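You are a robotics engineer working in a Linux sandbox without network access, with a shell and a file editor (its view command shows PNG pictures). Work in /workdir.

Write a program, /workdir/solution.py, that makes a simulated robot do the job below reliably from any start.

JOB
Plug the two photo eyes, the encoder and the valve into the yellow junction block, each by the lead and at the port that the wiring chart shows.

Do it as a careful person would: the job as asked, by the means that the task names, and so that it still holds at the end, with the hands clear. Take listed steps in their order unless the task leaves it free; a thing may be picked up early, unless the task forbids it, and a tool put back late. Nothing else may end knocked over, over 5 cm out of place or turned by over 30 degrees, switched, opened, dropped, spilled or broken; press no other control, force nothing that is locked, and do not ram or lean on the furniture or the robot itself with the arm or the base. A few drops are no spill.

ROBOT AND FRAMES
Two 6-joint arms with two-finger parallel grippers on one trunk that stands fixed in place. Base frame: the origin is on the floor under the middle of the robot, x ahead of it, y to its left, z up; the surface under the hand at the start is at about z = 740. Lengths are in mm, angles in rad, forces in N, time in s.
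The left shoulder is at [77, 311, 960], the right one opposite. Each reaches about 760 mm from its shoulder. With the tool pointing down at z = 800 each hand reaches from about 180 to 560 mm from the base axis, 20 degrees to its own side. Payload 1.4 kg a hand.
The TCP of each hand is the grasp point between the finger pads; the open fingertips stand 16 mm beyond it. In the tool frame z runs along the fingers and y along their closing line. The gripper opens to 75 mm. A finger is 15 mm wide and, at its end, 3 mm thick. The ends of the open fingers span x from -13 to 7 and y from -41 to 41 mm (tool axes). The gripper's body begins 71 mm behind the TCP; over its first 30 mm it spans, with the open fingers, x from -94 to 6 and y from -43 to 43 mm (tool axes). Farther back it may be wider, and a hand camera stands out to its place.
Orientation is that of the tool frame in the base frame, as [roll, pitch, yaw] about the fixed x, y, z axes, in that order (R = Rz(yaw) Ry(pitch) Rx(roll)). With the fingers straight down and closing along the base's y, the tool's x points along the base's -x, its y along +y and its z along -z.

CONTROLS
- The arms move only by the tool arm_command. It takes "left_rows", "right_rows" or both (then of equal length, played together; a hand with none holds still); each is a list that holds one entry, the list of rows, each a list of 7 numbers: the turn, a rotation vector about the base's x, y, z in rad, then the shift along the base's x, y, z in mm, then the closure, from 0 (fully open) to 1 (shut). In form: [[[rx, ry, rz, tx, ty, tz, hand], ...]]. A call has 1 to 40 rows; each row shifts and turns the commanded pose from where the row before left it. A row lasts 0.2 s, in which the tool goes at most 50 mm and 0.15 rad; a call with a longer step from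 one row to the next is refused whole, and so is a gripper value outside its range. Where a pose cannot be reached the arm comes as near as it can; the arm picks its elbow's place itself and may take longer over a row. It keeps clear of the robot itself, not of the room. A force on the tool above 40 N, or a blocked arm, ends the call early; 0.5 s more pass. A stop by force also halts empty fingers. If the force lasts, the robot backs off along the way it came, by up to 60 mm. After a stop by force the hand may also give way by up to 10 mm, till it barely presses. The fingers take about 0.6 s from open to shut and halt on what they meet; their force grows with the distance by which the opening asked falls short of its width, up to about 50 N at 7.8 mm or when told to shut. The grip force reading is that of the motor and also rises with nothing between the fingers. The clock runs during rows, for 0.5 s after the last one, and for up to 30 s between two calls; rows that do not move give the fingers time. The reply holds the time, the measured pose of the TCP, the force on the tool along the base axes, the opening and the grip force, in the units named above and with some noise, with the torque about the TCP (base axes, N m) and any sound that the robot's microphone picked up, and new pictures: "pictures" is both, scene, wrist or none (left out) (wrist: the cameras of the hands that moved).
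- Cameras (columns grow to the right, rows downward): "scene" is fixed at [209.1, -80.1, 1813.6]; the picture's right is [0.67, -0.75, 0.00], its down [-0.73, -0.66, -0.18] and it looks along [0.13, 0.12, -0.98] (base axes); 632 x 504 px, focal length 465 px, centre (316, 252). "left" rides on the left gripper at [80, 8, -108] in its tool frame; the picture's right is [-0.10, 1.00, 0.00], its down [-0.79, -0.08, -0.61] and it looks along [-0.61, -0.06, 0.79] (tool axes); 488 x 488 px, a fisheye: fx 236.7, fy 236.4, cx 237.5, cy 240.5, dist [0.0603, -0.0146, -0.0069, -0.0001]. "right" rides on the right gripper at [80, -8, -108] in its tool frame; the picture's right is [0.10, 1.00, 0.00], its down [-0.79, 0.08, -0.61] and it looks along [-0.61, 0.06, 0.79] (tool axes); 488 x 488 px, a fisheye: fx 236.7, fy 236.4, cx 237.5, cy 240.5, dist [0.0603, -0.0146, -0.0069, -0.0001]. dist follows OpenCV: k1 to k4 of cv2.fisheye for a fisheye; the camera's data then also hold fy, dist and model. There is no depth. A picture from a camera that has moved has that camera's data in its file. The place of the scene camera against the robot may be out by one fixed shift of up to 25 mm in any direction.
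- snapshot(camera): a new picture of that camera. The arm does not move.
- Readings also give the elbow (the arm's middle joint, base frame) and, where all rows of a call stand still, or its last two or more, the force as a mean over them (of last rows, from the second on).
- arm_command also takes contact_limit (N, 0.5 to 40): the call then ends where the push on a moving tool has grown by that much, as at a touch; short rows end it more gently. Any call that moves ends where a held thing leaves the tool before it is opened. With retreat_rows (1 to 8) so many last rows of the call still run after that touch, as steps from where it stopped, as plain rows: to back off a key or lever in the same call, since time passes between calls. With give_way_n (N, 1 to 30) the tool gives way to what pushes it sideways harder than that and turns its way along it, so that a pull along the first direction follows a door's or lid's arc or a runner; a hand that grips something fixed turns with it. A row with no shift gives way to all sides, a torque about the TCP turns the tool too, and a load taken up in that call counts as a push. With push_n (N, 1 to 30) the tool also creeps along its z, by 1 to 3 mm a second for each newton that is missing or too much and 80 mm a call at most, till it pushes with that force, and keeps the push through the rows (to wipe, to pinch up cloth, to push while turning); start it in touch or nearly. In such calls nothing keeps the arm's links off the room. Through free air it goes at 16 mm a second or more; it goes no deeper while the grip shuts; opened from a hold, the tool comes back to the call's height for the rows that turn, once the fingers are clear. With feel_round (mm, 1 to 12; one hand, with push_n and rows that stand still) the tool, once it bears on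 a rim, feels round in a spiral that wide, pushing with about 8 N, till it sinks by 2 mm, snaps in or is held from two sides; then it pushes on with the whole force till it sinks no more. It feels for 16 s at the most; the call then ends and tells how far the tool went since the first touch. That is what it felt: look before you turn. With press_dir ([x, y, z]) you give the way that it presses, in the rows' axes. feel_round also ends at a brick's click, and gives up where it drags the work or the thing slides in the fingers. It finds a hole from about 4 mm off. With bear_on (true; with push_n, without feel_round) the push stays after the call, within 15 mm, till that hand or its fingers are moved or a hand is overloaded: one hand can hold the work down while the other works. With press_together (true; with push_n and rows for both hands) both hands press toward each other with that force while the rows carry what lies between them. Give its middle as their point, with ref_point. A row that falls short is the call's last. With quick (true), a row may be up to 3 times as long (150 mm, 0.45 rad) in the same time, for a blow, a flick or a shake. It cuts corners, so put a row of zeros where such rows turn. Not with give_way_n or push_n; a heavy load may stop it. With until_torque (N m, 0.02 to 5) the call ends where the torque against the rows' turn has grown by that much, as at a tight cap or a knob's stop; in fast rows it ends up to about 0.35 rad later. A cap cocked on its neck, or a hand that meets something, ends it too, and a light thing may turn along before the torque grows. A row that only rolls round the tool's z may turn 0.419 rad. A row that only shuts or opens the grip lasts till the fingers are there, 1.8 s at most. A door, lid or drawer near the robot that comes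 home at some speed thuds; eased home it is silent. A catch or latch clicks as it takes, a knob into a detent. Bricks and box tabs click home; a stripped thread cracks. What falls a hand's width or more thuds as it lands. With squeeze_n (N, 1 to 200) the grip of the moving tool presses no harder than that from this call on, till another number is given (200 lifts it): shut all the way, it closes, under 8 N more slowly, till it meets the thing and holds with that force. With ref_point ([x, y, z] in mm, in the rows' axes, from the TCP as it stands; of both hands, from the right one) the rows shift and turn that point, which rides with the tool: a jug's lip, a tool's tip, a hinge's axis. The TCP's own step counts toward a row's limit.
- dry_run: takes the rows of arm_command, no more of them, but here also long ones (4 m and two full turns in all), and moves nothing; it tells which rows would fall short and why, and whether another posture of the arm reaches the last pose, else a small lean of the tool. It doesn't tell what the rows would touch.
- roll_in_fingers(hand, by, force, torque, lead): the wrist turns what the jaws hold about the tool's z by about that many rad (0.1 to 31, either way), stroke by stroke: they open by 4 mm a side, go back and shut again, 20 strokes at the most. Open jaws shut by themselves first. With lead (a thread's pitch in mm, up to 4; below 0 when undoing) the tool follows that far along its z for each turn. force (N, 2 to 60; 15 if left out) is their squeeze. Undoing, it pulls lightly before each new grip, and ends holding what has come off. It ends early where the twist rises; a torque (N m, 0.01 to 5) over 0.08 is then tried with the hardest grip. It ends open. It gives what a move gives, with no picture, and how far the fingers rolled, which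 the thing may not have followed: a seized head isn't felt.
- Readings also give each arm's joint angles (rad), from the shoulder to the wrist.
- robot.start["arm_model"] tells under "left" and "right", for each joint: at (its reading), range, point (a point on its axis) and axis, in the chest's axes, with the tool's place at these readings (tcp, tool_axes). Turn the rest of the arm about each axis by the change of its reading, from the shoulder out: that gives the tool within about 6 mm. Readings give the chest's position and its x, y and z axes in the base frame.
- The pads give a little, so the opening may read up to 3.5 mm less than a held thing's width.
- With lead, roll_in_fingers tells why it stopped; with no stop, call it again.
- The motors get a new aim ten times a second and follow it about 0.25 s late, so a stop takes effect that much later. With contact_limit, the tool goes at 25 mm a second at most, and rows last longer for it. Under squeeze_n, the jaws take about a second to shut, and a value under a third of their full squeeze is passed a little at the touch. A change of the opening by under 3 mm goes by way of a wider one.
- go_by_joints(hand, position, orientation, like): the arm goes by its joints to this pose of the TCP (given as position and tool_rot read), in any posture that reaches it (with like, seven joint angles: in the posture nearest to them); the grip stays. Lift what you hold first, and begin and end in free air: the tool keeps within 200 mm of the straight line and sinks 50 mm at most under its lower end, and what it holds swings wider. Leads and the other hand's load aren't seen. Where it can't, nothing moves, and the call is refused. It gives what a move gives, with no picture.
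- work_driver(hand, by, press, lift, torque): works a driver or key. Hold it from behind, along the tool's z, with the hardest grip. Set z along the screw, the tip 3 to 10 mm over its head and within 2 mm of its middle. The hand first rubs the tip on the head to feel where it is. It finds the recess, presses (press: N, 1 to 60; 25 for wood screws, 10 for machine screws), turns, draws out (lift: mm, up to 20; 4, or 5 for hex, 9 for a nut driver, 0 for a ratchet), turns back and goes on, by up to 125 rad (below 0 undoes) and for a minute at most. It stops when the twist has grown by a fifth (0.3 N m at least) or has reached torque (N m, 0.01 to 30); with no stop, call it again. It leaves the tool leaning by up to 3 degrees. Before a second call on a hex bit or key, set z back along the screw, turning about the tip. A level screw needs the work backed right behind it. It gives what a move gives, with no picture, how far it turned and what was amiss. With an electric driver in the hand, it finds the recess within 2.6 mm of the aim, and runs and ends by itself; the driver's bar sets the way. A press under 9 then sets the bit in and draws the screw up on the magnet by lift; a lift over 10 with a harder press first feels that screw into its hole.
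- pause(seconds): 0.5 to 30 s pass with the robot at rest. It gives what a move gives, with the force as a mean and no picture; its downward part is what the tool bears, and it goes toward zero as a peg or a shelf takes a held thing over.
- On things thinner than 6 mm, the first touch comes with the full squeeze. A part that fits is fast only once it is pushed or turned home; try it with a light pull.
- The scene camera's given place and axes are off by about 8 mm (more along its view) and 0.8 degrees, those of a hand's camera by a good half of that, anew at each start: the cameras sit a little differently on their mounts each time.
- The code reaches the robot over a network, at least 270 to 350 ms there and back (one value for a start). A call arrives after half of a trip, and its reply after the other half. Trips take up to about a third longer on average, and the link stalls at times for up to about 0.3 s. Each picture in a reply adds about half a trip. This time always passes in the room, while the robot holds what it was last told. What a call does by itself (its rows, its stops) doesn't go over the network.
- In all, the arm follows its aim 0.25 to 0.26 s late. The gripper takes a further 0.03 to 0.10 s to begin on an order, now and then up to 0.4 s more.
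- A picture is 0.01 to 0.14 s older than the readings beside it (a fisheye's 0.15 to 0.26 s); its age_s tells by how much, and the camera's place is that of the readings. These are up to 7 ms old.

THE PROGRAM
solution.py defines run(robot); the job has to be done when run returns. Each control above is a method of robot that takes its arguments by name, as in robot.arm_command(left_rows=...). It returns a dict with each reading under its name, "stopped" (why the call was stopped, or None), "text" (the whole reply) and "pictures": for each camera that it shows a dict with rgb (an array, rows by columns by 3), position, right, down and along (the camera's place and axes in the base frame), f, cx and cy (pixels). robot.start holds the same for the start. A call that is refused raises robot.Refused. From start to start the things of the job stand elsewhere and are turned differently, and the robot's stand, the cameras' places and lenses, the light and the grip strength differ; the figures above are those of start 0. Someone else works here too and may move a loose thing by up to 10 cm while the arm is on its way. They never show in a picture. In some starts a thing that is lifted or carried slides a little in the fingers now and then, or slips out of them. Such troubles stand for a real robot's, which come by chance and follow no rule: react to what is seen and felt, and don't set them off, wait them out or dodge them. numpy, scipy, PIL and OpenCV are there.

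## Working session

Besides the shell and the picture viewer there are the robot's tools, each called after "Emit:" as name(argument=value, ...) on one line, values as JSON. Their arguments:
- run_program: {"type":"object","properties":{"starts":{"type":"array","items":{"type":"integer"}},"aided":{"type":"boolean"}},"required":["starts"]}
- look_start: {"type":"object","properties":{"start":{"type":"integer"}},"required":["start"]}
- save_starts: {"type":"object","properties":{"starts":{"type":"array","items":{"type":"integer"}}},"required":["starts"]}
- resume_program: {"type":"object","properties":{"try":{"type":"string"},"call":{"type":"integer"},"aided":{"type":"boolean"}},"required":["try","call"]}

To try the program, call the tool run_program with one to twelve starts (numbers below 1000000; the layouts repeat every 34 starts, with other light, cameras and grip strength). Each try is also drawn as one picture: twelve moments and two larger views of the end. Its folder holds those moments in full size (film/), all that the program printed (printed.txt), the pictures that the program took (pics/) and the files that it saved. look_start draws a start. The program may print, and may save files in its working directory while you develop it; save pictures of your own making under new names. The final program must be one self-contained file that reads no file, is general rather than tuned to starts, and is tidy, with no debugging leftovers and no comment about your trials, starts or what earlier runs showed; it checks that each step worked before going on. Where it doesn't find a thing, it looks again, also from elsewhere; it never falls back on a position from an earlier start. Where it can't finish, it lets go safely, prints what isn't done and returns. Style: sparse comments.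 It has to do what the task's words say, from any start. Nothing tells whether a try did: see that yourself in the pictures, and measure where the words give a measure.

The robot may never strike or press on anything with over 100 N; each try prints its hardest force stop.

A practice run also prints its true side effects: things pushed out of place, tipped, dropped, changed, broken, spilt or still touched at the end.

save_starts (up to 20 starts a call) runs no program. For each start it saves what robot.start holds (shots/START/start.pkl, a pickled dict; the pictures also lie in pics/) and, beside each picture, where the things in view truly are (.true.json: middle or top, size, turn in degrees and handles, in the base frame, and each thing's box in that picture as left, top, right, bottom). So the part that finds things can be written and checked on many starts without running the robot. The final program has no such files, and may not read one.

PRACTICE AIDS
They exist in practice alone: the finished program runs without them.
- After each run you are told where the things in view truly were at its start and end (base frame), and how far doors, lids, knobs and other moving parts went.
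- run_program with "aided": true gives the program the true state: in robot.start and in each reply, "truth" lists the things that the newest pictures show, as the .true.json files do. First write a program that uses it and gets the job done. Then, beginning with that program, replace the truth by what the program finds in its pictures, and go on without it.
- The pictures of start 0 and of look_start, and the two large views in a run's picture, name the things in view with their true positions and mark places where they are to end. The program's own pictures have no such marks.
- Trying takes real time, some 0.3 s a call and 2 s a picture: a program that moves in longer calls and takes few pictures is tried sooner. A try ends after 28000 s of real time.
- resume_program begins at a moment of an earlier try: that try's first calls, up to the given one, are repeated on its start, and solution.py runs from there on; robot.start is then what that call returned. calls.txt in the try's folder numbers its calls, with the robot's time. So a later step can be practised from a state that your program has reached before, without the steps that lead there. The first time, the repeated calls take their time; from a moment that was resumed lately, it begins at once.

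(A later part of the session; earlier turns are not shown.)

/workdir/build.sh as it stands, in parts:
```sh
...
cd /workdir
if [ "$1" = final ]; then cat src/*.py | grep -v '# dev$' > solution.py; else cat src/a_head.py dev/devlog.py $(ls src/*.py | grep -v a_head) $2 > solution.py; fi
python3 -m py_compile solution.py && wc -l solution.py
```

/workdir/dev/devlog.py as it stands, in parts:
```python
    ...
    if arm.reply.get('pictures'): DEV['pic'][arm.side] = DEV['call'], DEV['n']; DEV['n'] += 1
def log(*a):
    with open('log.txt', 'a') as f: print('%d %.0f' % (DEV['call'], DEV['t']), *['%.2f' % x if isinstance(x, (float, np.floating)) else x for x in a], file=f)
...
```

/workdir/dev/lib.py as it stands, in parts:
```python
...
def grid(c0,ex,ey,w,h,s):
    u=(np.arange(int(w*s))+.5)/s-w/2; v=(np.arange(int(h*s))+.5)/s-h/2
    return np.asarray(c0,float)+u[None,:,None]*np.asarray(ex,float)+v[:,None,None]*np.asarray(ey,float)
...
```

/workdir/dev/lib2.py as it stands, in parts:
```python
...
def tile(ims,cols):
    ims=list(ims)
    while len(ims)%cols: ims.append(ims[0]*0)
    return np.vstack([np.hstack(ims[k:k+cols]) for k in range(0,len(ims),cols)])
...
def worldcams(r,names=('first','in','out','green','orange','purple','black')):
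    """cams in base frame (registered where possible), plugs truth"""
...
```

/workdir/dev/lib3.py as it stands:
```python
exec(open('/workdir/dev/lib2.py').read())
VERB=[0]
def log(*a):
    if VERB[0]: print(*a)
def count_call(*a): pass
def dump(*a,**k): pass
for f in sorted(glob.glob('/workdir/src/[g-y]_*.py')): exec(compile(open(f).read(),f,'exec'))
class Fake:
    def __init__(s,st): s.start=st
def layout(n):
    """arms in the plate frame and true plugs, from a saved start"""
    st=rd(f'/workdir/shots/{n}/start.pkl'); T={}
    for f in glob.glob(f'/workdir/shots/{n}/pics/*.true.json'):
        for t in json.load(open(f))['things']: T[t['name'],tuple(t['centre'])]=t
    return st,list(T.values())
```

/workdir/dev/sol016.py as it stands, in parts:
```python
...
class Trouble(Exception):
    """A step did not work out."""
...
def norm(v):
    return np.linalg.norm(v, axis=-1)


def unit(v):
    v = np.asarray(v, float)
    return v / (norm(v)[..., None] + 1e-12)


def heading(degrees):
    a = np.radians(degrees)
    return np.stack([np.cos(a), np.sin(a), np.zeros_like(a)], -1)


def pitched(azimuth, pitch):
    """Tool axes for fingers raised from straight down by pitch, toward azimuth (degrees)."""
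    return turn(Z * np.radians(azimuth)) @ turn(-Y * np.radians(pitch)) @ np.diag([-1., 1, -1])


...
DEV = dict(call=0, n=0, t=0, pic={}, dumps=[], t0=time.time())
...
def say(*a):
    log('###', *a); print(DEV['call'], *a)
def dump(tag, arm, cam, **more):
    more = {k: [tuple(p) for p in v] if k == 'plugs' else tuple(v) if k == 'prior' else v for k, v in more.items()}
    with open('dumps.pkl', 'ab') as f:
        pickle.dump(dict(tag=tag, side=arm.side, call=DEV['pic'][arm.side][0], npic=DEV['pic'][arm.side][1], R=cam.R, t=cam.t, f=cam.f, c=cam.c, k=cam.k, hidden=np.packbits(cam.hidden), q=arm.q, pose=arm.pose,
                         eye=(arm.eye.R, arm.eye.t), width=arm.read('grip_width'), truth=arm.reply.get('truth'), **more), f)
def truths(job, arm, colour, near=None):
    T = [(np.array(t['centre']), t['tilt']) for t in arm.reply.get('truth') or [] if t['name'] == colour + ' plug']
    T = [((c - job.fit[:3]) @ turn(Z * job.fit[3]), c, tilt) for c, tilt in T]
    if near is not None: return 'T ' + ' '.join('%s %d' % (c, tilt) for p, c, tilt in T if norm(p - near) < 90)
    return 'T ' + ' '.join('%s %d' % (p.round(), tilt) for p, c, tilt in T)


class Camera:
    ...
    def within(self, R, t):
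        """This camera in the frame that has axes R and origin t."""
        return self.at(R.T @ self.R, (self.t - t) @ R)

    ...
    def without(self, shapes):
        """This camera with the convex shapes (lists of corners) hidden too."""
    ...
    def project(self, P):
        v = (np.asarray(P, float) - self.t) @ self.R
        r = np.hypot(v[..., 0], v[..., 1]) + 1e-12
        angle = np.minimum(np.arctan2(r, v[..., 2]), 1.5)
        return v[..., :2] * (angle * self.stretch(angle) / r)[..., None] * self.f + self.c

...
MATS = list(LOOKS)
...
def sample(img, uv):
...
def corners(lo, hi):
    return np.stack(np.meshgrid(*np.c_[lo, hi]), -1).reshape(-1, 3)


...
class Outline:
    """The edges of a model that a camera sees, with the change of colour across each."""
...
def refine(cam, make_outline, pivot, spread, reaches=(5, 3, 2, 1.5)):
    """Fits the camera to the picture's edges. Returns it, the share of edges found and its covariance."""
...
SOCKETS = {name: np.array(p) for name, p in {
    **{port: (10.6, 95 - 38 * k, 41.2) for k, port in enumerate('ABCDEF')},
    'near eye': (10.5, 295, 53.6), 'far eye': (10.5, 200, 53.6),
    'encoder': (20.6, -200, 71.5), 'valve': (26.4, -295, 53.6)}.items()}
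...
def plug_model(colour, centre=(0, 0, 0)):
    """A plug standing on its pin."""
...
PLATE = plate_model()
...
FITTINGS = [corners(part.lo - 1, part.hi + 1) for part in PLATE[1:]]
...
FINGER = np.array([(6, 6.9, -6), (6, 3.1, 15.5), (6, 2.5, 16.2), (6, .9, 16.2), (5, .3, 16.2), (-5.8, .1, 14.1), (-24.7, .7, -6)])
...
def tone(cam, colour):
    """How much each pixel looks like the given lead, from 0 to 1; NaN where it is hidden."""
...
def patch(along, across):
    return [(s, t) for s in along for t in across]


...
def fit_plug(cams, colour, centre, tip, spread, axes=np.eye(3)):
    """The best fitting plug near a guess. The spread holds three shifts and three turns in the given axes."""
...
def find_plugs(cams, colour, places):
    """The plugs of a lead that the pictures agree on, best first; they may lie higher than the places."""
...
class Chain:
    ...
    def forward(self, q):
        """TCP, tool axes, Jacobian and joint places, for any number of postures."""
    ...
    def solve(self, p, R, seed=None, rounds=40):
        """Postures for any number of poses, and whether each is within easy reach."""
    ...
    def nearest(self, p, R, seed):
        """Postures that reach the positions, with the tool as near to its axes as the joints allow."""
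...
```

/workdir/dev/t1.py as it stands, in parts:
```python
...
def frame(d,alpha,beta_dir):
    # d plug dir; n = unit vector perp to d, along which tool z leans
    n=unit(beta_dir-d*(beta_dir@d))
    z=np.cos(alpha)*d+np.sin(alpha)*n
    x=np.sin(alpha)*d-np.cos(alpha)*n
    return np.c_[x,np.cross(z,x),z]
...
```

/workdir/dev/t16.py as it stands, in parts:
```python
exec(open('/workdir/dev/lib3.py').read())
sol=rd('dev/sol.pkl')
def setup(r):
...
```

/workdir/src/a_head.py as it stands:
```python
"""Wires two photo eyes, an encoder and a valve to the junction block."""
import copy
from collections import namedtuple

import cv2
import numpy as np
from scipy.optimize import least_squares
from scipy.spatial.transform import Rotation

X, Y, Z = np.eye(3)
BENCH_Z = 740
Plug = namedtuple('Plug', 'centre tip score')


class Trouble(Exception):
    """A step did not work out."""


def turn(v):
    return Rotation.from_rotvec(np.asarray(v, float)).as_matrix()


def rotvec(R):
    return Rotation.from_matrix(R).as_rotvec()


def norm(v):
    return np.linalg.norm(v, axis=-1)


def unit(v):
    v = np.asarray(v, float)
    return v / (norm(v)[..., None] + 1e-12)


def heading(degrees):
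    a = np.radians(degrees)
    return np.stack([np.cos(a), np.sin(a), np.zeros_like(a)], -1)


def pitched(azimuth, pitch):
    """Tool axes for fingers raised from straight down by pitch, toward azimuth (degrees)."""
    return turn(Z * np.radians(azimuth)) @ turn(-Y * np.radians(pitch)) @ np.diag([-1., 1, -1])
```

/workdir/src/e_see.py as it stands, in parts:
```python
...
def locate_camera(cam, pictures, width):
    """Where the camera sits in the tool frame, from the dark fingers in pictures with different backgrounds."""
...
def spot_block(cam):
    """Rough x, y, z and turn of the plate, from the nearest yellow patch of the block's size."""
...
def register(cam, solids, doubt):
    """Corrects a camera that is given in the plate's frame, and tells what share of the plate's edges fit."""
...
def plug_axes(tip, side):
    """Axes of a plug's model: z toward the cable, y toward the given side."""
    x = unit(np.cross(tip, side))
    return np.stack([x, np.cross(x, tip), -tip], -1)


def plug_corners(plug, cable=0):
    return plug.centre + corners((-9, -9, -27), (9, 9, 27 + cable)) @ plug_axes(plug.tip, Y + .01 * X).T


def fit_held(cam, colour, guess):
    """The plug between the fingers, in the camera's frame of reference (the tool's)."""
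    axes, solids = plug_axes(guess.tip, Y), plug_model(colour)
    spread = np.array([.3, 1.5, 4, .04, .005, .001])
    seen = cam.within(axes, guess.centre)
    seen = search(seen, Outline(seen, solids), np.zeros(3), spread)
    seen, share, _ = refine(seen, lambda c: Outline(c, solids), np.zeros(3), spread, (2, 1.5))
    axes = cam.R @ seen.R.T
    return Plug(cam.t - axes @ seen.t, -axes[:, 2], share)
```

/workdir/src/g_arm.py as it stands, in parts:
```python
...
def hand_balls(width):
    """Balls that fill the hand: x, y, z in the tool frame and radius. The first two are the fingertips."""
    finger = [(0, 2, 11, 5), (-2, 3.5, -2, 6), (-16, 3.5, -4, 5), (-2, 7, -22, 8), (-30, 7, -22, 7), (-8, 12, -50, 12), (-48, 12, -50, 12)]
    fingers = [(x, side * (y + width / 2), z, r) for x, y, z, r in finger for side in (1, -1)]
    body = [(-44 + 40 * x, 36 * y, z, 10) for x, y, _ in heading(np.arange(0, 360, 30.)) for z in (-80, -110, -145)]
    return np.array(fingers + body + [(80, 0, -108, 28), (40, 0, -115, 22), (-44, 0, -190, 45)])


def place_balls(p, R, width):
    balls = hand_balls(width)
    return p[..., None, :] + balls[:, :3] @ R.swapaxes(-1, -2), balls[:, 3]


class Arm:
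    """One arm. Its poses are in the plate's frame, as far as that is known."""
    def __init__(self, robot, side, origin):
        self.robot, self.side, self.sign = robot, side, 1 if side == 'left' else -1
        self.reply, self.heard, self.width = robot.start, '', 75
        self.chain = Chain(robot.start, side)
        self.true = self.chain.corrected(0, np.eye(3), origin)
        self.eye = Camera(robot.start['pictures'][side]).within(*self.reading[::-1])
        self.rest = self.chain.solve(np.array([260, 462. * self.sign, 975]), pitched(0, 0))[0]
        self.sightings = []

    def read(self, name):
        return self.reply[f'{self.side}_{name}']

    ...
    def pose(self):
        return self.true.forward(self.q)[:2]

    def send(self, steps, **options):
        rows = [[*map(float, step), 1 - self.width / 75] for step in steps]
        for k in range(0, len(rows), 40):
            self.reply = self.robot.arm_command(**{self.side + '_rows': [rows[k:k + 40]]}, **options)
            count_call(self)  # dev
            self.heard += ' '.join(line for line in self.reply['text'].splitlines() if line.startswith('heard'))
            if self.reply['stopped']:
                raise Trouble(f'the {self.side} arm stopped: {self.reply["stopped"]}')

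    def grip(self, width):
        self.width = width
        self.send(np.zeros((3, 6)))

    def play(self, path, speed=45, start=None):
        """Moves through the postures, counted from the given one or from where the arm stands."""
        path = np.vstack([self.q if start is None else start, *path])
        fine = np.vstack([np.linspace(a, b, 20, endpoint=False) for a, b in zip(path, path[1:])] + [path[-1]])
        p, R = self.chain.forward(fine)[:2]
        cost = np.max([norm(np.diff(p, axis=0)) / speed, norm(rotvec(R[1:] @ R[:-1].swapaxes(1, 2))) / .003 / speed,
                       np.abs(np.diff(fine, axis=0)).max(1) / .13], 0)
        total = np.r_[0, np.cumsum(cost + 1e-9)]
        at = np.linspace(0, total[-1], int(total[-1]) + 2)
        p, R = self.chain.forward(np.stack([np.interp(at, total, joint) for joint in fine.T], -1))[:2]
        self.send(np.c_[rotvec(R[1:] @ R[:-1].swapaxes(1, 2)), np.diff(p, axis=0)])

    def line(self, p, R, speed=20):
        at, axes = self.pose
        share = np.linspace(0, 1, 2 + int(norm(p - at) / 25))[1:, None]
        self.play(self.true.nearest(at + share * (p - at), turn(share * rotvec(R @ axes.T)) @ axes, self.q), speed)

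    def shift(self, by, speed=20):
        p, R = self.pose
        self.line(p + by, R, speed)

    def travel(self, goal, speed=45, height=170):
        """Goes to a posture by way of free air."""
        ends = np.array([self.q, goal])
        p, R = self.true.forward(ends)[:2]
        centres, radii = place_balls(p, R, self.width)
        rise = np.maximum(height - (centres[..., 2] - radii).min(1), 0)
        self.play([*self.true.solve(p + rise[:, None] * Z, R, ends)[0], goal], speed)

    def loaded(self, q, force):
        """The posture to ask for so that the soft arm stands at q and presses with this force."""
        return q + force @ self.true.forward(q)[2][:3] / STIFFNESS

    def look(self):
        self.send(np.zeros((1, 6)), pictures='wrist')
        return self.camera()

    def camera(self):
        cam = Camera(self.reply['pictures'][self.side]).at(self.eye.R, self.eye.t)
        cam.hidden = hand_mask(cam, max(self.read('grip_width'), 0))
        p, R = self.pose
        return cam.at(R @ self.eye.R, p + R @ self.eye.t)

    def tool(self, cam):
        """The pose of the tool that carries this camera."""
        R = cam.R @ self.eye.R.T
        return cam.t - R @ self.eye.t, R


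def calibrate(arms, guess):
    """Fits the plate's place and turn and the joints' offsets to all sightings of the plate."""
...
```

```bash
cd /workdir && mkdir -p dev/old && cp -r src dev/old/src016 && python3 - <<'E'
import re
def sub(f, a, b):
    s=open(f).read(); assert s.count(a)==1, (f,a,s.count(a)); open(f,'w').write(s.replace(a,b))
g='src/g_arm.py'
sub(g,"""    body = [(-44 + 40 * x, 36 * y, z, 10) for x, y, _ in heading(np.arange(0, 360, 30.)) for z in (-80, -110, -145)]
    return np.array(fingers + body + [(80, 0, -108, 28), (40, 0, -115, 22), (-44, 0, -190, 45)])
""","""    body = [(x, y, z, 10) for x in (-84, -44, -4) for y in (-33, 0, 33) for z in (-81, -115, -150)]
    return np.array(fingers + body + [(84, 0, -114, 22), (40, 0, -115, 18), (-44, 0, -190, 45)])
""")
sub(g,"""def place_balls(p, R, width):""","""def box_distance(P, boxes):
    \"\"\"Distance of points from the nearest box (lowest and highest corner); negative within it.\"\"\"
    low, high = np.swapaxes(boxes, 0, 1)
    beyond = np.maximum(low - P[..., None, :], P[..., None, :] - high)
    return (norm(np.maximum(beyond, 0)) + np.minimum(beyond.max(-1), 0)).min(-1)


def place_balls(p, R, width):""")
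sub(g,"""rad

""","""rad
STAND = [((-300, -217, 0), (161, 217, 853))]  # the robot's own, in the base frame

""")
sub(g,"""            if self.reply['stopped']:""","""            log_heard(self)  # dev
            self.short = 'out of reach' in self.reply['text']
            if self.reply['stopped']:""")
sub(g,"self.reply, self.heard, self.width = robot.start, '', 75","self.reply, self.heard, self.short, self.width = robot.start, '', False, 75")
sub(g,"""    def travel(self, goal, speed=45, height=170):
        \"\"\"Goes to a posture by way of free air.\"\"\"
        ends = np.array([self.q, goal])
        p, R = self.true.forward(ends)[:2]
        centres, radii = place_balls(p, R, self.width)
        rise = np.maximum(height - (centres[..., 2] - radii).min(1), 0)
        self.play([*self.true.solve(p + rise[:, None] * Z, R, ends)[0], goal], speed)
""","""    def travel(self, goal, room, speed=45):
        \"\"\"Goes to a posture over whatever stands between.\"\"\"
        ends = np.array([self.q, goal])
        centres, radii = place_balls(*self.true.forward(np.linspace(*ends, 12))[:2], self.width)
        rise = np.maximum(room.height(centres, radii) - (centres[..., 2] - radii)[[0, -1]].min(1), 0)
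        p, R = self.true.forward(ends)[:2]
        self.play(self.true.nearest(p + rise[:, None] * Z, R, ends), speed)
        if rise[1] > 0 or self.short:
            self.play([goal], speed)

    def elbow_room(self, q):
        \"\"\"How far the hand stays from the robot's stand.\"\"\"
        centres, radii = place_balls(*self.chain.forward(q)[:2], 0)
        return (box_distance(centres, STAND) - radii).min(-1)
""")
sub('dev/devlog.py',"def log(*a):","""def log_heard(arm):
    for l in arm.reply['text'].splitlines():
        if l.startswith('heard') or 'out of reach' in l: log('  !!', l[:160])
def log(*a):""")
open('dev/lib3.py','a').write("def log_heard(*a): pass\n")
E
cat > src/h_plan.py <<'E'
PAD = np.array([-2., 0, 9])  # where a held plug's axis crosses the pads
SLANT = 63  # degrees between the fingers and a plug that is to go into a socket
SLANTS = [SLANT, 75, 88, 102, 115]
SEAT = 15  # height of a seated plug's centre over its socket
Grasp = namedtuple('Grasp', 'arm slant flip lean neck cost', defaults=[0, 0])
Rest = namedtuple('Rest', 'centre tip lean')


def grasp_pose(centre, tip, slant, flip, lean, neck=0):
    """TCP, tool axes and the way out for holding a lying plug by its body or its neck. The fingers stand at slant
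    to the plug, with the camera on the tip's side if flip is 1, and the hand leans about the plug's axis."""
    slant, flip, lean, neck = (np.asarray(v)[..., None] for v in (np.radians(slant), flip, np.radians(lean), neck))
    side = unit(np.cross(Z, tip))
    down = np.cross(side, tip) * np.cos(lean) + side * np.sin(lean)
    x, z = np.sin(slant) * flip * tip - np.cos(slant) * down, np.cos(slant) * flip * tip + np.sin(slant) * down
    R = np.stack([x, np.cross(z, x), z], -1)
    reach = (((FINGER - PAD) @ R.swapaxes(-1, -2)) * down[..., None, :]).sum(-1).max(-1, keepdims=True)
    depth = (6.7 - np.where(neck, 4.5, 8) * np.abs(np.sin(lean))) / np.cos(lean)
    return centre - np.where(neck, 27, 4.5) * tip - R @ PAD + (depth - reach) * down, R, unit(R @ unit([82, 0, -117]) - down)


def combine(*values):
    return [grid.ravel() for grid in np.meshgrid(*values, indexing='ij')]


class Room:
    """What the hands must keep clear of."""

    def __init__(self):
        self.seated = {}

    @property
    def solids(self):
        return PLATE + [part for name, colour in self.seated.items() for part in plug_model(colour, SOCKETS[name] + SEAT * Z)[2:]]

    def stalks(self):
        """Each seated plug with the stiff part of its cable, as a box."""
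        return [(SOCKETS[name] - [9, 9, 0], SOCKETS[name] + [9, 9, 60]) for name in self.seated]

    def fixtures(self):
        return [(part.lo, part.hi) for part in PLATE if part.mat != MATS.index('hole') and part.hi[2] - part.lo[2] > 5] + self.stalks() + [((-64, -359, 0), (64, 359, 10))]

    def arches(self):
        """The boxes within which cables arch from their seated plugs back to the bench."""
        boxes = []
        for colour in set(self.seated.values()):
            ys = [SOCKETS[name][1] for name in self.seated if self.seated[name] == colour]
            boxes.append(((0, min(ys) - 25, -200), (110 + 50 * len(ys), max(ys) + 25, 90 + 60 * len(ys))))
        return boxes

    def height(self, centres, radii):
        """The height that clears all that stands within the ground these balls cover."""
        low, high = (centres - radii[:, None]).min((0, 1)), (centres + radii[:, None]).max((0, 1))
        return 45 + max([top[2] for foot, top in self.fixtures() + self.arches() if (low < top)[:2].all() and (high > foot)[:2].all()], default=15)

    def clearance(self, p, R, width):
        centres, radii = place_balls(p, R, width)
        gaps = box_distance(centres, self.fixtures()) - radii
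        gaps[..., 6:] = np.minimum(gaps, centres[..., 2] - radii)[..., 6:]
        gaps[..., :14] += 9
        return gaps.min(-1)

    def tangle(self, p, R):
        """How deep the hand reaches into the arches."""
        if not self.seated:
            return 0
        centres, radii = place_balls(p, R, 22)
        return np.maximum(radii - box_distance(centres, self.arches()), 0).max(-1)


def stance(room, arm, name):
    """The pose in which an arm holds a plug over a socket; None if that is out of its reach."""
    azimuths = np.arange(-75, 76, 5.)
    R = np.array([pitched(azimuth, SLANT) for azimuth in azimuths])
    p = SOCKETS[name] + (SEAT + 4.5) * Z - R @ PAD
    (low, ok), (high, fine) = (arm.true.solve(p + rise * Z, R) for rise in (0, 50))
    pressing = arm.loaded(low, -24 * Z)
    postures = np.array([low, high, pressing])
    margin = np.minimum(postures - arm.true.low, arm.true.high - postures).min((0, 2))
    cost = np.abs(azimuths) / 3 + 100 * np.maximum(.25 - margin, 0) + 3 * np.maximum(12 - room.clearance(p, R, 24), 0)
    cost += 2 * np.maximum(15 - arm.elbow_room(pressing), 0)
    cost[~(ok & fine)] = np.inf
    k = cost.argmin()
    log('stance', name, arm.side, azimuths[k], cost[k])  # dev
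    return (p[k] + 50 * Z, R[k]) if cost[k] < 35 else None


def grasp_costs(room, arm, centre, tip, slant, flip, lean, neck=0):
    p, R, out = grasp_pose(centre, tip, slant, flip, lean, neck)
    cost = np.where(neck, 35 + np.abs(lean) / 2, np.abs(lean) + 4 * np.maximum(np.abs(lean) - 22, 0))
    cost = cost + 4 * np.maximum(14 - room.clearance(p, R, 22), 0) + room.tangle(p, R)
    go = np.flatnonzero(cost < 250)
    q, ok = arm.true.solve(p[go], R[go], rounds=25)
    go, q = go[ok], q[ok]
    ok = arm.true.solve(p[go] + 40 * out[go], R[go], q, 8)[1] & (arm.elbow_room(q) > 10)
    margin = np.minimum((q - arm.true.low) * [1, 1, .5, 1, 1, 1], arm.true.high - q).min(1)
    extra = np.full(len(cost), np.inf)
    extra[go[ok]] = 100 * np.maximum(.1 - margin[ok], 0)
    return cost + extra


def best_grasps(room, arms, plug, slants, flips, necks):
    """The grasps of a plug, each with its best lean, best first."""
    found, leans = [], np.arange(-60, 61, 5.)
    slant, flip, neck, lean = combine(slants, flips, necks, leans)
    for arm in arms:
        cost = grasp_costs(room, arm, plug.centre, plug.tip, slant, flip, lean, neck) + np.abs(slant - 80) / 10 * (1 + 2 * neck)
        best = cost.reshape(-1, len(leans)).argmin(1) + np.arange(0, len(cost), len(leans))
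        found += [Grasp(arm, slant[k], flip[k], lean[k], neck[k], cost[k]) for k in best if np.isfinite(cost[k])]
    return sorted(found, key=lambda grasp: grasp.cost)


def clutter(cams, colours, centres, tips):
    """What share of the bench around each lying plug these leads cover."""
    spots = np.array(patch(range(-50, 31, 8), range(-18, 19, 2)))
    P = centres[:, None] + spots[:, :1] * tips[:, None] + spots[:, 1:] * np.cross(Z, tips)[:, None]
    P[..., 2] = 2
    values = np.array([np.max([sample(tone(cam, colour), cam.project(P)) for colour in colours], 0) for cam in cams])
    return (np.nan_to_num(np.fmin.reduce(values)) > .3).mean(1)


def resting_places(plug, cams, colours, anchor, ys):
    """Places on the bench where the plug could be laid: centres, tips and costs."""
    x, y, bearing = combine([100, 115, 135, 160, 190], ys, np.arange(45, 121, 15.))
    centres = np.tile(np.c_[x, y, np.full(len(x), 7.)], (2, 1))
    tips = heading(np.r_[bearing, -bearing])
    tail = (plug.centre - 300 * plug.tip if anchor is None else anchor) * [1, 1, 0]
    swing, twist = (np.degrees(np.arccos(np.clip((tips * way).sum(1), -1, 1))) for way in (unit(centres - tail), plug.tip))
    span = norm(centres - tail)
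    cost = swing / 5 + twist / 10 + norm(centres - plug.centre) / 25 + np.maximum(250 - span, 0) / 5 + 200 * clutter(cams, colours, centres, tips)
    keep = (swing < 75) & (twist < 150) & (span < (600 if anchor is None else 420))
    return centres[keep], tips[keep], cost[keep]


def plan_pick(room, arms, inserting, plug, resting, luck):
    """A grasp of the plug and, unless it will do for the socket, where to set the plug down."""
    options = [(grasp.cost + luck(), grasp, None) for grasp in best_grasps(room, inserting, plug, [SLANT], [1], [0])]
    if min([option[0] for option in options], default=np.inf) > 20:
        centres, tips, costs = resting()
        k, leans = combine(np.argsort(costs)[:120], np.arange(-20, 21, 10))
        centres, tips, costs = centres[k], tips[k], costs[k]
        ready = {arm: 1.5 * grasp_costs(room, arm, centres, tips, SLANT, 1, leans) for arm in inserting}
        again = np.min([grasp_costs(room, arm, centres, tips, 100, 1, leans) for arm in inserting or arms], 0) + 45
        for grasp in best_grasps(room, arms, plug, SLANTS, [1, -1], [0, 1])[:14]:
            totals = costs + (ready[grasp.arm] if turns_in_hand(grasp, inserting) else np.min([again, *(v + 30 for v in ready.values())], 0) + 30)
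            best = np.argsort(totals)[:60]
            totals = totals[best] + grasp_costs(room, grasp.arm, centres[best], tips[best], grasp.slant, grasp.flip, leans[best]) / 2
            if len(best):
                k = best[totals.argmin()]
                options.append((totals.min() / 2 + grasp.cost * .7 + 5 + luck(), grasp, Rest(centres[k], tips[k], leans[k])))
    cost, grasp, rest = min(options, key=lambda option: option[0], default=(np.inf, None, None))
    log('plan', cost, grasp and grasp.arm.side, grasp and np.array(grasp[1:]), rest and np.r_[rest.centre[:2], np.degrees(np.arctan2(rest.tip[1], rest.tip[0])), rest.lean])  # dev
    if not np.isfinite(cost):
        raise Trouble('the plug is out of reach')
    return grasp, rest


def turns_in_hand(grasp, inserting):
    """Whether a plug fetched with this grasp can go on to its socket without being let go."""
    return grasp.arm in inserting and grasp.flip > 0 and not grasp.neck


E
cat > dev/t20.py.new <<'E'
E
rm dev/t20.py.new; cat dev/t16.py | head -20; cat dev/t20.py
```

```text
exec(open('/workdir/dev/lib3.py').read())
sol=rd('dev/sol.pkl')
def setup(r):
    x=sol[r]; Rp=turn(Z*x[2]); o=np.array([x[0],x[1],740.]); rb=Fake(rd(r+'/start.pkl'))
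    arms=[Arm(rb,"left",o),Arm(rb,"right",o)]
    for k,a in enumerate(arms): a.true=a.chain.corrected(x[3+6*k:9+6*k],Rp,o)
    T=rd(r+'/truth.pkl'); P=[]
    for col in ('green','orange','purple','black'):
        E=np.array([t for t in T if t['name']==col+' lead'][0]['corners']); seen=[]
        for t in T:
            c=np.array(t['centre'])
            if t['name']==col+' plug' and all(norm(c-u)>20 for u in seen): seen.append(c); P.append((col,Plug((c-o)@Rp,unit((c-E[norm(E-c).argmin()])*[1,1,0])@Rp,1)))
    return arms,P,o
if __name__=='__main__' and len(sys.argv)>1:
  for r in RUNS[int(sys.argv[1])::2]:
    arms,P,o=setup(r); room=Room(); t0=time.time(); line=f'{r[-2:]} {o[:2].round()} '
    for n in ('near eye','far eye','A','C','D','F','encoder','valve'):
        line+=' '+n[:2]+':'+'/'.join('-' if s is None else '%d'%s[1] for s in [stance(room,a,n) for a in arms])
    line+=' %.1fs\n    '%(time.time()-t0); t0=time.time()
    for col,pl in P:
exec(open('/workdir/dev/t16.py').read().split("if __name__")[0])
VERB[0]=1
for r in [RUNS[k] for k in ((0,3,9),(6,7,11))[int(sys.argv[1])]]:
    arms,P,o=setup(r); room=Room(); print(r[-2:],o)
    C,_,(Rp,oo)=worldcams(r,('first',)); cams=[c.within(Rp,oo) for c in C.values()]
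    for col,pl in P:
        t0=time.time(); print(col[0],pl.centre[:2].round(),end=' ')
        try: plan_pick(room,arms,[arms[int(pl.tip[1]<0)]],pl,lambda:resting_places(pl,cams,set(COLOURS)-{col},None))
        except Trouble as e: print(e)
    print('%.1fs'%(time.time()-t0))
```

```bash
cd /workdir && python3 - <<'E'
def sub(f, a, b):
    s=open(f).read(); assert s.count(a)==1, (f,a,s.count(a)); open(f,'w').write(s.replace(a,b))
sub('src/g_arm.py',"""        self.send(np.c_[rotvec(R[1:] @ R[:-1].swapaxes(1, 2)), np.diff(p, axis=0)])
""","""        self.send(np.c_[rotvec(R[1:] @ R[:-1].swapaxes(1, 2)), np.diff(p, axis=0)], **({'contact_limit': 25} if speed < 5 else {}))
""")
s=open('src/e_see.py').read()
i=s.index('def fit_held')
s=s[:i]+'''def fit_outline(cam, colour, guess, side, spread):
    """The plug whose outline fits best near a guess. The spread holds shifts and turns in the plug's axes."""
    solids, spread = plug_model(colour), np.array(spread)
    seen = cam.within(plug_axes(guess.tip, side), guess.centre)
    outline = Outline(seen, solids)
    if len(outline.P) < 30:
        return guess._replace(score=0)
    seen, share, _ = refine(search(seen, outline, np.zeros(3), spread), lambda c: Outline(c, solids), np.zeros(3), spread, (2, 1.5))
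    axes = cam.R @ seen.R.T
    return Plug(cam.t - axes @ seen.t, -axes[:, 2], share)


def fit_held(cam, colour, guess):
    """The plug between the fingers, for a camera given in the tool frame."""
    firm = fit_outline(cam, colour, guess, Y, (.5, 1.5, 4, .04, .01, .001))
    if firm.score > .64:
        return firm
    slid = fit_outline(cam, colour, guess, Y, (4, 1.5, 7, .04, .2, .001))
    log('  slid', firm.score, slid.score, (slid.centre - guess.centre) @ plug_axes(guess.tip, Y), np.degrees(np.cross(guess.tip, slid.tip)))  # dev
    return slid if slid.score > firm.score + .08 else firm


'''
open('src/e_see.py','w').write(s)
E
cat > src/j_job.py <<'E'
WIRING = [('black', 'valve', 'D'), ('orange', 'near eye', 'C'), ('purple', 'encoder', 'F'), ('green', 'far eye', 'A')]
COLOURS = ('green', 'orange', 'purple', 'black')
PUSHES = ((6, 10), (8, 14), (9, 18), (10, 22))  # mm past the socket's rim, N


def places(x, y, step):
    """Where the centre of a lying plug could be within these ranges."""
    x, y = combine(np.arange(*x, step), np.arange(*y, step))
    return np.c_[x, y, 7 + 10 * ((np.abs(x) < 64) & (np.abs(y) < 359))]


class Job:
    def __init__(self, robot):
        self.robot, self.room, self.rng = robot, Room(), np.random.default_rng(0)
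        self.fit = np.r_[430, 0, BENCH_Z, np.zeros(13)]
        self.arms = [Arm(robot, side, self.fit[:3]) for side in ('left', 'right')]
        self.misses, self.taken = [], None

    def park(self, arm):
        if np.abs(arm.q - arm.rest).max() > .15:
            arm.travel(arm.rest, self.room)

    def move(self, arm, q, speed=45):
        self.park(self.arms[arm is self.arms[0]])
        arm.travel(q, self.room, speed)

    def aim(self, arm, eye, azimuth=0, pitch=10):
        """Brings an arm's camera to a place, pitched further up where need be."""
        R = np.array([pitched(azimuth, pitch + more) for more in range(0, 40, 5)])
        q, ok = arm.true.solve(np.array(eye) - R @ arm.eye.t, R)
        self.move(arm, q[ok.argmax()])

    def locate(self, arm, cam, doubt, keep=True):
        """The camera as the plate in its picture places it, or None. Improves the arms' calibration."""
        placed, share = register(cam, self.room.solids, doubt)
        log('  reg', share, placed.t - cam.t, np.degrees(rotvec(placed.R @ cam.R.T)))  # dev
        dump('reg', arm, placed, share=share, seated=dict(self.room.seated))  # dev
        if share < .4:
            return None
        if keep:
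            arm.sightings.append((arm.q, *arm.tool(placed)))
            self.fit = calibrate(self.arms, self.fit)
        return placed

    def find_plate(self):
        for arm in self.arms:
            pictures = [arm.eye.rgb]
            for x, y in ((330, 200), (380, 60), (260, 330), (260, 100)):
                self.aim(arm, (np.array([x, y * arm.sign, 1080]) - self.fit[:3]) @ turn(Z * self.fit[3]))
                pictures.append(arm.look().rgb)
                mount, contrast = locate_camera(arm.eye, pictures, arm.read('grip_width'))
                log('mount', mount, contrast)  # dev
                if contrast < .35:
                    continue
                arm.eye = arm.eye.at(arm.eye.R, mount)
                place = spot_block(arm.camera())
                if place is not None:
                    cam = arm.camera().within(turn(Z * place[3]), place[:3])
                    if not self.arms[0].sightings:
                        self.fit[:4] += np.r_[turn(Z * self.fit[3]) @ place[:3], place[3]]
                        self.fit = calibrate(self.arms, self.fit)
                    if self.locate(arm, cam, 1.3):
                        break
            else:
                raise Trouble(f'the {arm.side} hand does not find the junction block')
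            arm.width = 10
            for eye, azimuth in (((0, 250, 280), -70), ((0, 60, 280), 70)):
                self.aim(arm, np.array(eye) * [1, arm.sign, 1], azimuth * arm.sign, 0)
                self.locate(arm, arm.look(), 1.3)
            log('fit', self.fit[:3], np.degrees(self.fit[3:]))  # dev

    def masked(self, cam, colour):
        shapes = [corners(*stalk) for stalk in self.room.stalks()]
        return cam.without(shapes + FITTINGS if colour == 'black' else shapes)

    def search(self, colour, side):
        """A loose plug of this lead, by choice the one on the given side, and the views that show it."""
        cams = []
        near, far = self.arms[::side]
        height = max([330] + [top[2] + 180 for _, top in self.room.arches()])
        for k, (arm, x, y) in enumerate(((near, -70, 330), (near, -70, 160), (near, -10, 250), (far, -70, 160), (far, -70, 330), (far, -150, 0))):
            arm.width = 10
            self.aim(arm, (min(x, x + 440 - self.fit[0]), y * arm.sign, height))
            cam = self.locate(arm, arm.look(), .6, len(arm.sightings) < 5) or arm.camera()
            cams.append(self.masked(cam, colour))
            dump('view', arm, cams[-1], colour=colour, seated=dict(self.room.seated))  # dev
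            if not k:
                continue
            plugs = find_plugs(cams, colour, places((-150, 400), (-600, 600), 3))
            log('search', colour, arm.side, *[(p.centre, p.tip, round(p.score, 2)) for p in plugs], truths(self, arm, colour))  # dev
            dump('search', arm, cams[-1], colour=colour, plugs=plugs, seated=dict(self.room.seated))  # dev
            plugs = [plug for plug in plugs if all(norm(plug.centre - miss) > 20 for miss in self.misses)]
            if colour not in self.room.seated.values():
                plugs = [plug for plug in plugs if plug.centre[1] * side > -60] or plugs * (k > 2)
            if plugs and plugs[0].score > (.48 if k < 2 else .42 if k < 4 else .36):
                return plugs[0], cams
        self.misses = []
        raise Trouble(f'no loose {colour} plug is to be seen')

    def hover(self, grasp, colour, plug):
        """Looks at a plug from close by and returns where it lies."""
        arm = grasp.arm
        p, R, out = grasp_pose(plug.centre, plug.tip, *grasp[1:5])
        arm.width = 18 if grasp.neck else 30
        self.move(arm, arm.true.solve(p + 90 * out, R, arm.true.solve(p, R)[0])[0])
        self.locate(arm, arm.look(), .5)
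        cam = self.masked(arm.camera(), colour)
        plugs = find_plugs([cam], colour, places(*(plug.centre[:2, None] + [-120, 120]), 2))
        log('hover', *[(p.centre, p.tip, round(p.score, 2)) for p in plugs])  # dev
        dump('hover', arm, cam, colour=colour, plugs=plugs)  # dev
        plugs = [seen for seen in plugs if seen.score > (.4 if same(seen, plug) else .55)]
        if not plugs:
            self.misses.append(plug.centre)
            raise Trouble(f'the {colour} plug is not where it seemed')
        return min(plugs, key=lambda seen: norm(seen.centre - plug.centre) / 200 - seen.score)

    def follow(self, grasp, colour, plug):
        """Where the plug lies now, seen between the fingertips."""
        arm = grasp.arm
        cam = self.masked(arm.look(), colour)
        plug = fit_plug([cam], colour, plug.centre, plug.tip, (3, 3, 0, 0, 0, .08))
        log(' near', plug.centre, plug.tip, plug.score, (arm.pose[0] - grasp_pose(plug.centre, plug.tip, *grasp[1:5])[0]) @ arm.pose[1], arm.read('force'))  # dev
        dump('near', arm, cam, colour=colour, plugs=[plug])  # dev
        if plug.score < .33:
            raise Trouble(f'lost sight of the {colour} plug')
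        return plug

    def pick(self, grasp, colour, plug):
        """Takes a lying plug and returns how it sits in the tool frame."""
        for height in (40, 14, 10):
            p, R, out = grasp_pose(plug.centre, plug.tip, *grasp[1:5])
            grasp.arm.line(p + height * out, R, 20 if height > 20 else 4.5)
            plug = self.follow(grasp, colour, plug)
        grasp.arm.grip(14 if grasp.neck else 21)
        return self.clasp(grasp, colour, plug)

    def clasp(self, grasp, colour, plug):
        arm = grasp.arm
        p, R, out = grasp_pose(plug.centre, plug.tip, *grasp[1:5])
        arm.line(p - 2 * out, R, 3)
        log(' down', (arm.pose[0] - p) @ R, (arm.pose[0] - p)[2], arm.read('force'))  # dev
        q = arm.q
        pressed = arm.loaded(q, -3 * Z * (norm(arm.read('force')) < 15))
        arm.play([pressed], 5, q)
        arm.grip(0)
        at, axes = arm.pose
        log(' shut', (at - p) @ R, (at - p)[2], np.degrees(rotvec(axes @ R.T)) @ R, arm.read('grip_width'), arm.read('force'))  # dev
        dump('shut', arm, arm.look()); log('  ', truths(self, arm, colour, plug.centre))  # dev
        arm.play([q], 5, pressed)
        if not (grasp.neck or 10 < arm.read('grip_width') < 14.5):
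            raise Trouble(f'the fingers missed the {colour} plug')
        tip = unit(plug.tip @ axes * [1, 0, 1])
        held = Plug((plug.centre - p) @ R * [1, 0, 1] + 1.8 * grasp.flip * np.cross(tip, Y), tip, 1)
        self.taken = at, axes
        arm.line(at + 35 * Z, axes, 10)
        return self.in_hand(arm, arm.look(), colour, held)

    def in_hand(self, arm, cam, colour, held):
        p, R = arm.tool(cam)
        cam = cam.within(R, p)
        seen = fit_held(cam, colour, held)
        log('  held', seen.centre, seen.tip, seen.score, arm.read('grip_width'))  # dev
        dump('held', arm, cam, colour=colour, plugs=[seen], prior=held)  # dev
        if seen.score < .33:
            raise Trouble(f'the {colour} plug has slipped')
        return seen

    def lower(self, arm, p, R):
        """Carries what the hand holds to the bench."""
        arm.travel(arm.true.solve(p + 40 * Z, R, arm.true.solve(p, R)[0])[0], self.room, 30)
        arm.line(p + 10 * Z, R)
        self.taken = None
        arm.line(p - Z, R, 3)

    def set_down(self, grasp, held, rest):
        p, R, _ = grasp_pose(rest.centre, rest.tip, grasp.slant, grasp.flip, rest.lean, grasp.neck)
        p[2] = max(p[2], (rest.centre - R @ held.centre)[2])
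        self.lower(grasp.arm, p, R)

    def regrasp(self, grasp, colour, held, rest):
        """Swings the hand to the slant for the socket while its half open fingers fence the plug in."""
        arm = grasp.arm
        arm.grip(17)
        p, R = arm.pose
        plug = Plug((p + R @ held.centre) * [1, 1, 0] + 7 * Z, unit(R @ held.tip * [1, 1, 0]), 1)
        p, R, _ = grasp_pose(plug.centre, plug.tip, np.linspace(grasp.slant, SLANT, 7), 1, np.full(7, rest.lean))
        arm.play(arm.true.nearest(p + 3 * Z, R, arm.q), 25)
        grasp = Grasp(arm, SLANT, 1, rest.lean)
        for _ in range(3):
            plug = self.follow(grasp, colour, plug)
            p, R, _ = grasp_pose(plug.centre, plug.tip, *grasp[1:5])
            if norm((p - arm.pose[0])[:2]) < 4:
                break
            arm.line(p + 4 * Z, R, 4)
        return self.clasp(grasp, colour, plug)

    def let_go(self, arm):
        arm.grip(24)
        arm.shift(50 * unit(Z - arm.pose[1][:, 2]))

    def sight(self, arm, colour, held, doubt, keep):
        """The tool's true pose and the plug in its fingers, seen over the plate."""
        cam = arm.look()
        seen = self.in_hand(arm, cam, colour, held)
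        if seen.tip @ held.tip < .985 or norm(seen.centre - held.centre) > 9:
            raise Trouble(f'the {colour} plug has slid in the fingers')
        p, R = arm.pose
        cam = cam.without([p + plug_corners(seen, 30) @ R.T])
        placed = self.locate(arm, cam, doubt, keep) or self.locate(arm, cam, 1, False)
        if placed is None:
            raise Trouble('the plate is not recognised from close by')
        return (*arm.tool(placed), seen)

    def align(self, arm, colour, held, target, gaps):
        """Brings the pin's end upright over the target. Returns its height over it."""
        for k in range(len(gaps) + 4):
            p, R, seen = self.sight(arm, colour, held, *((.5, True) if k == 0 and len(gaps) > 2 else (.25, False)))
            pin = seen.centre + 24 * seen.tip
            error = p + R @ pin - target
            log(' align', error, R @ seen.tip, truths(self, arm, colour, target))  # dev
            if k >= len(gaps) and norm(error[:2]) < .7 + .3 * (k - len(gaps)) and 0 < error[2] < 6:
                return error[2]
            axes = turn(np.cross(R @ seen.tip, -Z) * (k < len(gaps) - 1)) @ R
            at, now = arm.pose
            goal = target + gaps[min(k, len(gaps) - 1)] * Z - axes @ pin
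            arm.line(at + now @ R.T @ (goal - p), now @ R.T @ axes, 8)
        raise Trouble('the plug does not come to stand over its socket')

    def push(self, arm, colour, held, socket, gap):
        """Pushes the plug down from that height. True if it is then fast in the socket."""
        def press(depth, force):
            nonlocal asked
            q = arm.loaded(arm.true.solve(p - (gap + depth) * Z, R, start)[0], -force * Z)
            arm.play([q], 6, asked)
            asked = asked if arm.short else q

        def offset():
            at, axes, seen = self.sight(arm, colour, held, .9, False)
            log(' push', at + axes @ seen.centre - socket, axes @ seen.tip, arm.pose[0] - p, arm.read('force'), arm.heard, truths(self, arm, colour, socket))  # dev
            return at + axes @ seen.centre - socket

        start = asked = arm.q
        p, R = arm.pose
        arm.heard = ''
        try:
            for step in ((.5, 0), (2, 3), (4, 6)):
                press(*step)
            if offset()[2] > 22.8:
                return False
            for step in PUSHES:
                if 'snap' not in arm.heard:
                    press(*step)
            seat = offset() - SEAT * Z
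            return 'snap' in arm.heard and abs(seat[2]) < 2.5 and norm(seat) < 12
        finally:
            if not arm.reply['stopped']:
                arm.play([arm.q], 10, asked)

    def is_seated(self, cam, colour, name):
        socket = SOCKETS[name]
        seen = fit_outline(cam, colour, Plug(socket + SEAT * Z, -Z, 1), np.cross(Z, socket - cam.t), (.5, 1, 4, .06, .02, .001))
        log('seated', name, seen.centre - socket, seen.score)  # dev
        dump('seated', self.arms[0] if DEV['pic'].get('left', (0,))[0] > DEV['pic'].get('right', (0,))[0] else self.arms[1], cam, colour=colour, plugs=[seen], name=name)  # dev
        return seen.score > .3 and abs(seen.centre[2] - socket[2] - SEAT) < 3

    def insert(self, arm, colour, held, name, pose):
        socket = SOCKETS[name]
        self.move(arm, arm.true.solve(*pose)[0], 30)
        ahead = unit(arm.pose[1][:, 2] * [1, 1, 0])
        for k, probe in enumerate((0, -2.5, 2.5, -5, 5)):
            gap = self.align(arm, colour, held, socket + probe * ahead, (5, 3) if k else (16, 8, 3))
            if self.push(arm, colour, held, socket, gap):
                self.room.seated[name], self.taken = colour, None
                arm.grip(24)
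                arm.shift(-45 * arm.pose[1][:, 2], 10)
                self.is_seated(self.locate(arm, arm.look(), .4, False) or arm.camera(), colour, name)
                return
            arm.shift(8 * Z, 5)
        raise Trouble(f'the {colour} plug does not go into {name}')

    def recover(self):
        """Lays a held plug back where it was taken, and raises the hands."""
        for arm in self.arms:
            if arm.width == 0 and self.taken:
                with suppress(Trouble):
                    arm.shift(25 * Z, 10)
                with suppress(Trouble):
                    self.lower(arm, *self.taken)
            if arm.pose[0][2] < 150 or arm.width == 0:
                for _ in range(3):
                    with suppress(Trouble):
                        arm.shift(3 * Z)
                        self.let_go(arm)
                        break
        self.taken = None

    def take(self, colour, plug, inserting, resting, doubt):
        """Picks a plug up. Returns the grasp, how the plug sits in it and where to set it down, if anywhere."""
        for _ in range(3):
            grasp, rest = plan_pick(self.room, self.arms, inserting, plug, lambda: resting(plug), lambda: self.rng.uniform(0, doubt))
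            plug, before = self.hover(grasp, colour, plug), plug
            if same(plug, before):
                return grasp, self.pick(grasp, colour, plug), rest
        raise Trouble(f'the {colour} plug does not lie still')

    def attempts(self, count):
        """Counts tries, each of which is to be made under the guard that comes with it."""
        @contextmanager
        def guard():
            try:
                yield
            except Trouble as trouble:
                say(trouble)  # dev
                troubles.append(trouble)
                self.recover()

        troubles, self.misses = [], []
        for _ in range(2 * count):
            if len(troubles) < count:
                yield guard(), 12 * len(troubles)

    def lay_aside(self, colour, name, other):
        """Moves a lead's loose plug outward, from under the place where another lead is going to arch."""
        side, others = int(np.sign(SOCKETS[name][1])), set(COLOURS) - {colour}
        for guard, doubt in self.attempts(2):
            with guard:
                plug, cams = self.search(colour, side)
                if plug.centre[1] * side < 290:
                    grasp, held, rest = self.take(colour, plug, [], lambda at: resting_places(at, cams, others, SOCKETS[other], side * np.array([335, 360])), doubt)
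                    self.set_down(grasp, held, rest)
                    self.let_go(grasp.arm)
                    say(colour, 'laid aside')  # dev
                return

    def connect(self, colour, name, other):
        """Brings one plug of a lead into the named socket; its other plug is for the other socket."""
        stances = {arm: pose for arm in self.arms if (pose := stance(self.room, arm, name))}
        anchor = SOCKETS[other] if other in self.room.seated else None
        side, others = 1 if SOCKETS[name][1] > SOCKETS[other][1] else -1, set(COLOURS) - {colour}
        for guard, doubt in self.attempts(4 if stances else 0):
            with guard:
                plug, cams = self.search(colour, side)
                grasp, held, rest = self.take(colour, plug, list(stances), lambda at: resting_places(at, cams, others, anchor, np.arange(-440, 441, 40)), doubt)
                if rest:
                    self.set_down(grasp, held, rest)
                    if not turns_in_hand(grasp, stances):
                        self.let_go(grasp.arm)
                        say(colour, 'fetched')  # dev
                        continue
                    held = self.regrasp(grasp, colour, held, rest)
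                self.insert(grasp.arm, colour, held, name, stances[grasp.arm])
                say(colour, name, 'in')  # dev
                return

    def inspect(self):
        """Looks at all sockets, and forgets the plugs that are no longer in them."""
        for arm in self.arms:
            for y in (250, 60):
                arm.width = 10
                self.aim(arm, (-150, y * arm.sign, 240), 0, 35)
                cam = self.locate(arm, arm.look(), .6, False)
                for name, colour in list(self.room.seated.items()):
                    if cam and abs(SOCKETS[name][1] - y * arm.sign) <= 60:
                        self.is_seated(cam, colour, name)

    def wire(self, wiring):
        """Does the block first, so that no lead arches over the plugs that are still loose, then the devices from the middle outward."""
        for colour, device, port in wiring:
            if port not in self.room.seated:
                self.connect(colour, port, device)
        for side in (1, -1):
            leads = sorted((lead for lead in wiring if SOCKETS[lead[1]][1] * side > 0 and lead[1] not in self.room.seated), key=lambda lead: abs(SOCKETS[lead[1]][1]))
            for lead in leads[1:]:
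                self.lay_aside(*lead)
            for lead in leads:
                self.connect(*lead)


def same(plug, other):
    return norm(plug.centre - other.centre) < 20 and plug.tip @ other.tip > .95


def run(robot):
    job = Job(robot)
    job.find_plate()
    job.wire(WIRING)
    job.inspect()
    for arm in job.arms:
        job.park(arm)
E
sed -i 's/^from collections import namedtuple/from collections import namedtuple\nfrom contextlib import contextmanager, suppress/' src/a_head.py
cat > dev/t20.py <<'E'
exec(open('/workdir/dev/t16.py').read().split("if __name__")[0])
VERB[0]=1
for r in [RUNS[k] for k in ((0,3,9),(6,7,11))[int(sys.argv[1])]]:
    arms,P,o=setup(r); room=Room(); print(r[-2:],o)
    C,_,(Rp,oo)=worldcams(r,('first',)); cams=[c.within(Rp,oo) for c in C.values()]
    VERB[0]=0
    print(' '.join(n[:2]+':'+'/'.join('-' if s is None else '%d'%np.degrees(np.arctan2(s[1][1,2],s[1][0,2])) for s in [stance(room,a,n) for a in arms]) for n in ('near eye','far eye','A','C','D','F','encoder','valve')))
    VERB[0]=1
    for col,pl in P:
        t0=time.time(); print(col[0],pl.centre[:2].round(),end=' ')
        try: plan_pick(room,arms,[arms[int(pl.tip[1]<0)]],pl,lambda:resting_places(pl,cams,set(COLOURS)-{col},None,np.arange(-440,441,40)),lambda:0)
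        except Trouble as e: print(e)
    print('%.1fs'%(time.time()-t0))
E
export OMP_NUM_THREADS=1; (python3 dev/t20.py 0 > /tmp/a0 2>&1 &  python3 dev/t20.py 1 > /tmp/a1 2>&1; wait); cat /tmp/a0 /tmp/a1 | sed -E 's/([0-9]\.[0-9])[0-9]*/\1/g; s/\.0? / /g; s/ +/ /g'
```

```text
38 [ 492.3 -101.3 740 ]
Traceback (most recent call last):
 File "/workdir/dev/t20.py", line 7, in <module>
 print(' '.join(n[:2]+':'+'/'.join('-' if s is None else '%d'%np.degrees(np.arctan2(s[1][1,2],s[1][0,2])) for s in [stance(room,a,n) for a in arms]) for n in ('near eye','far eye','A','C','D','F','encoder','valve')))
 ~~~~~~~~^^^^^^^^^^^^^^^^^^^^^^^^^^^^^^^^^^^^^^^^^^^^^^^^^^^^^^^^^^^^^^^^^^^^^^^^^^^^^^^^^^^^^^^^^^^^^^^^^^^^^^^^^^^^^^^^^^^^^^^^^^^^^^^^^^^^^^^^^^^^^^^^^^^^^^^^^^^^^^^^^^^^^^^^^^^^^^^^^^^^^^^^^^^^^^^^^^^^^^^^
 File "/workdir/dev/t20.py", line 7, in <genexpr>
 print(' '.join(n[:2]+':'+'/'.join('-' if s is None else '%d'%np.degrees(np.arctan2(s[1][1,2],s[1][0,2])) for s in [stance(room,a,n) for a in arms]) for n in ('near eye','far eye','A','C','D','F','encoder','valve')))
 ~~~~~~^^^^^^^^^^
 File "/workdir/src/h_plan.py", line 77, in stance
 pressing = arm.loaded(low, -24 * Z)
 File "/workdir/src/g_arm.py", line 108, in loaded
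 return q + force @ self.true.forward(q)[2][:3] / STIFFNESS
 ~~~~~~^~~~~~~~~~~~~~~~~~~~~~~~~~~~~
ValueError: matmul: Input operand 1 has a mismatch in its core dimension 0, with gufunc signature (n?,k),(k,m?)->(n?,m?) (size 6 is different from 3)
56 [490.3 -8.9 740 ]
Traceback (most recent call last):
 File "/workdir/dev/t20.py", line 7, in <module>
 print(' '.join(n[:2]+':'+'/'.join('-' if s is None else '%d'%np.degrees(np.arctan2(s[1][1,2],s[1][0,2])) for s in [stance(room,a,n) for a in arms]) for n in ('near eye','far eye','A','C','D','F','encoder','valve')))
 ~~~~~~~~^^^^^^^^^^^^^^^^^^^^^^^^^^^^^^^^^^^^^^^^^^^^^^^^^^^^^^^^^^^^^^^^^^^^^^^^^^^^^^^^^^^^^^^^^^^^^^^^^^^^^^^^^^^^^^^^^^^^^^^^^^^^^^^^^^^^^^^^^^^^^^^^^^^^^^^^^^^^^^^^^^^^^^^^^^^^^^^^^^^^^^^^^^^^^^^^^^^^^^^^
 File "/workdir/dev/t20.py", line 7, in <genexpr>
 print(' '.join(n[:2]+':'+'/'.join('-' if s is None else '%d'%np.degrees(np.arctan2(s[1][1,2],s[1][0,2])) for s in [stance(room,a,n) for a in arms]) for n in ('near eye','far eye','A','C','D','F','encoder','valve')))
 ~~~~~~^^^^^^^^^^
 File "/workdir/src/h_plan.py", line 77, in stance
 pressing = arm.loaded(low, -24 * Z)
 File "/workdir/src/g_arm.py", line 108, in loaded
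 return q + force @ self.true.forward(q)[2][:3] / STIFFNESS
 ~~~~~~^~~~~~~~~~~~~~~~~~~~~~~~~~~~~
ValueError: matmul: Input operand 1 has a mismatch in its core dimension 0, with gufunc signature (n?,k),(k,m?)->(n?,m?) (size 6 is different from 3)
```

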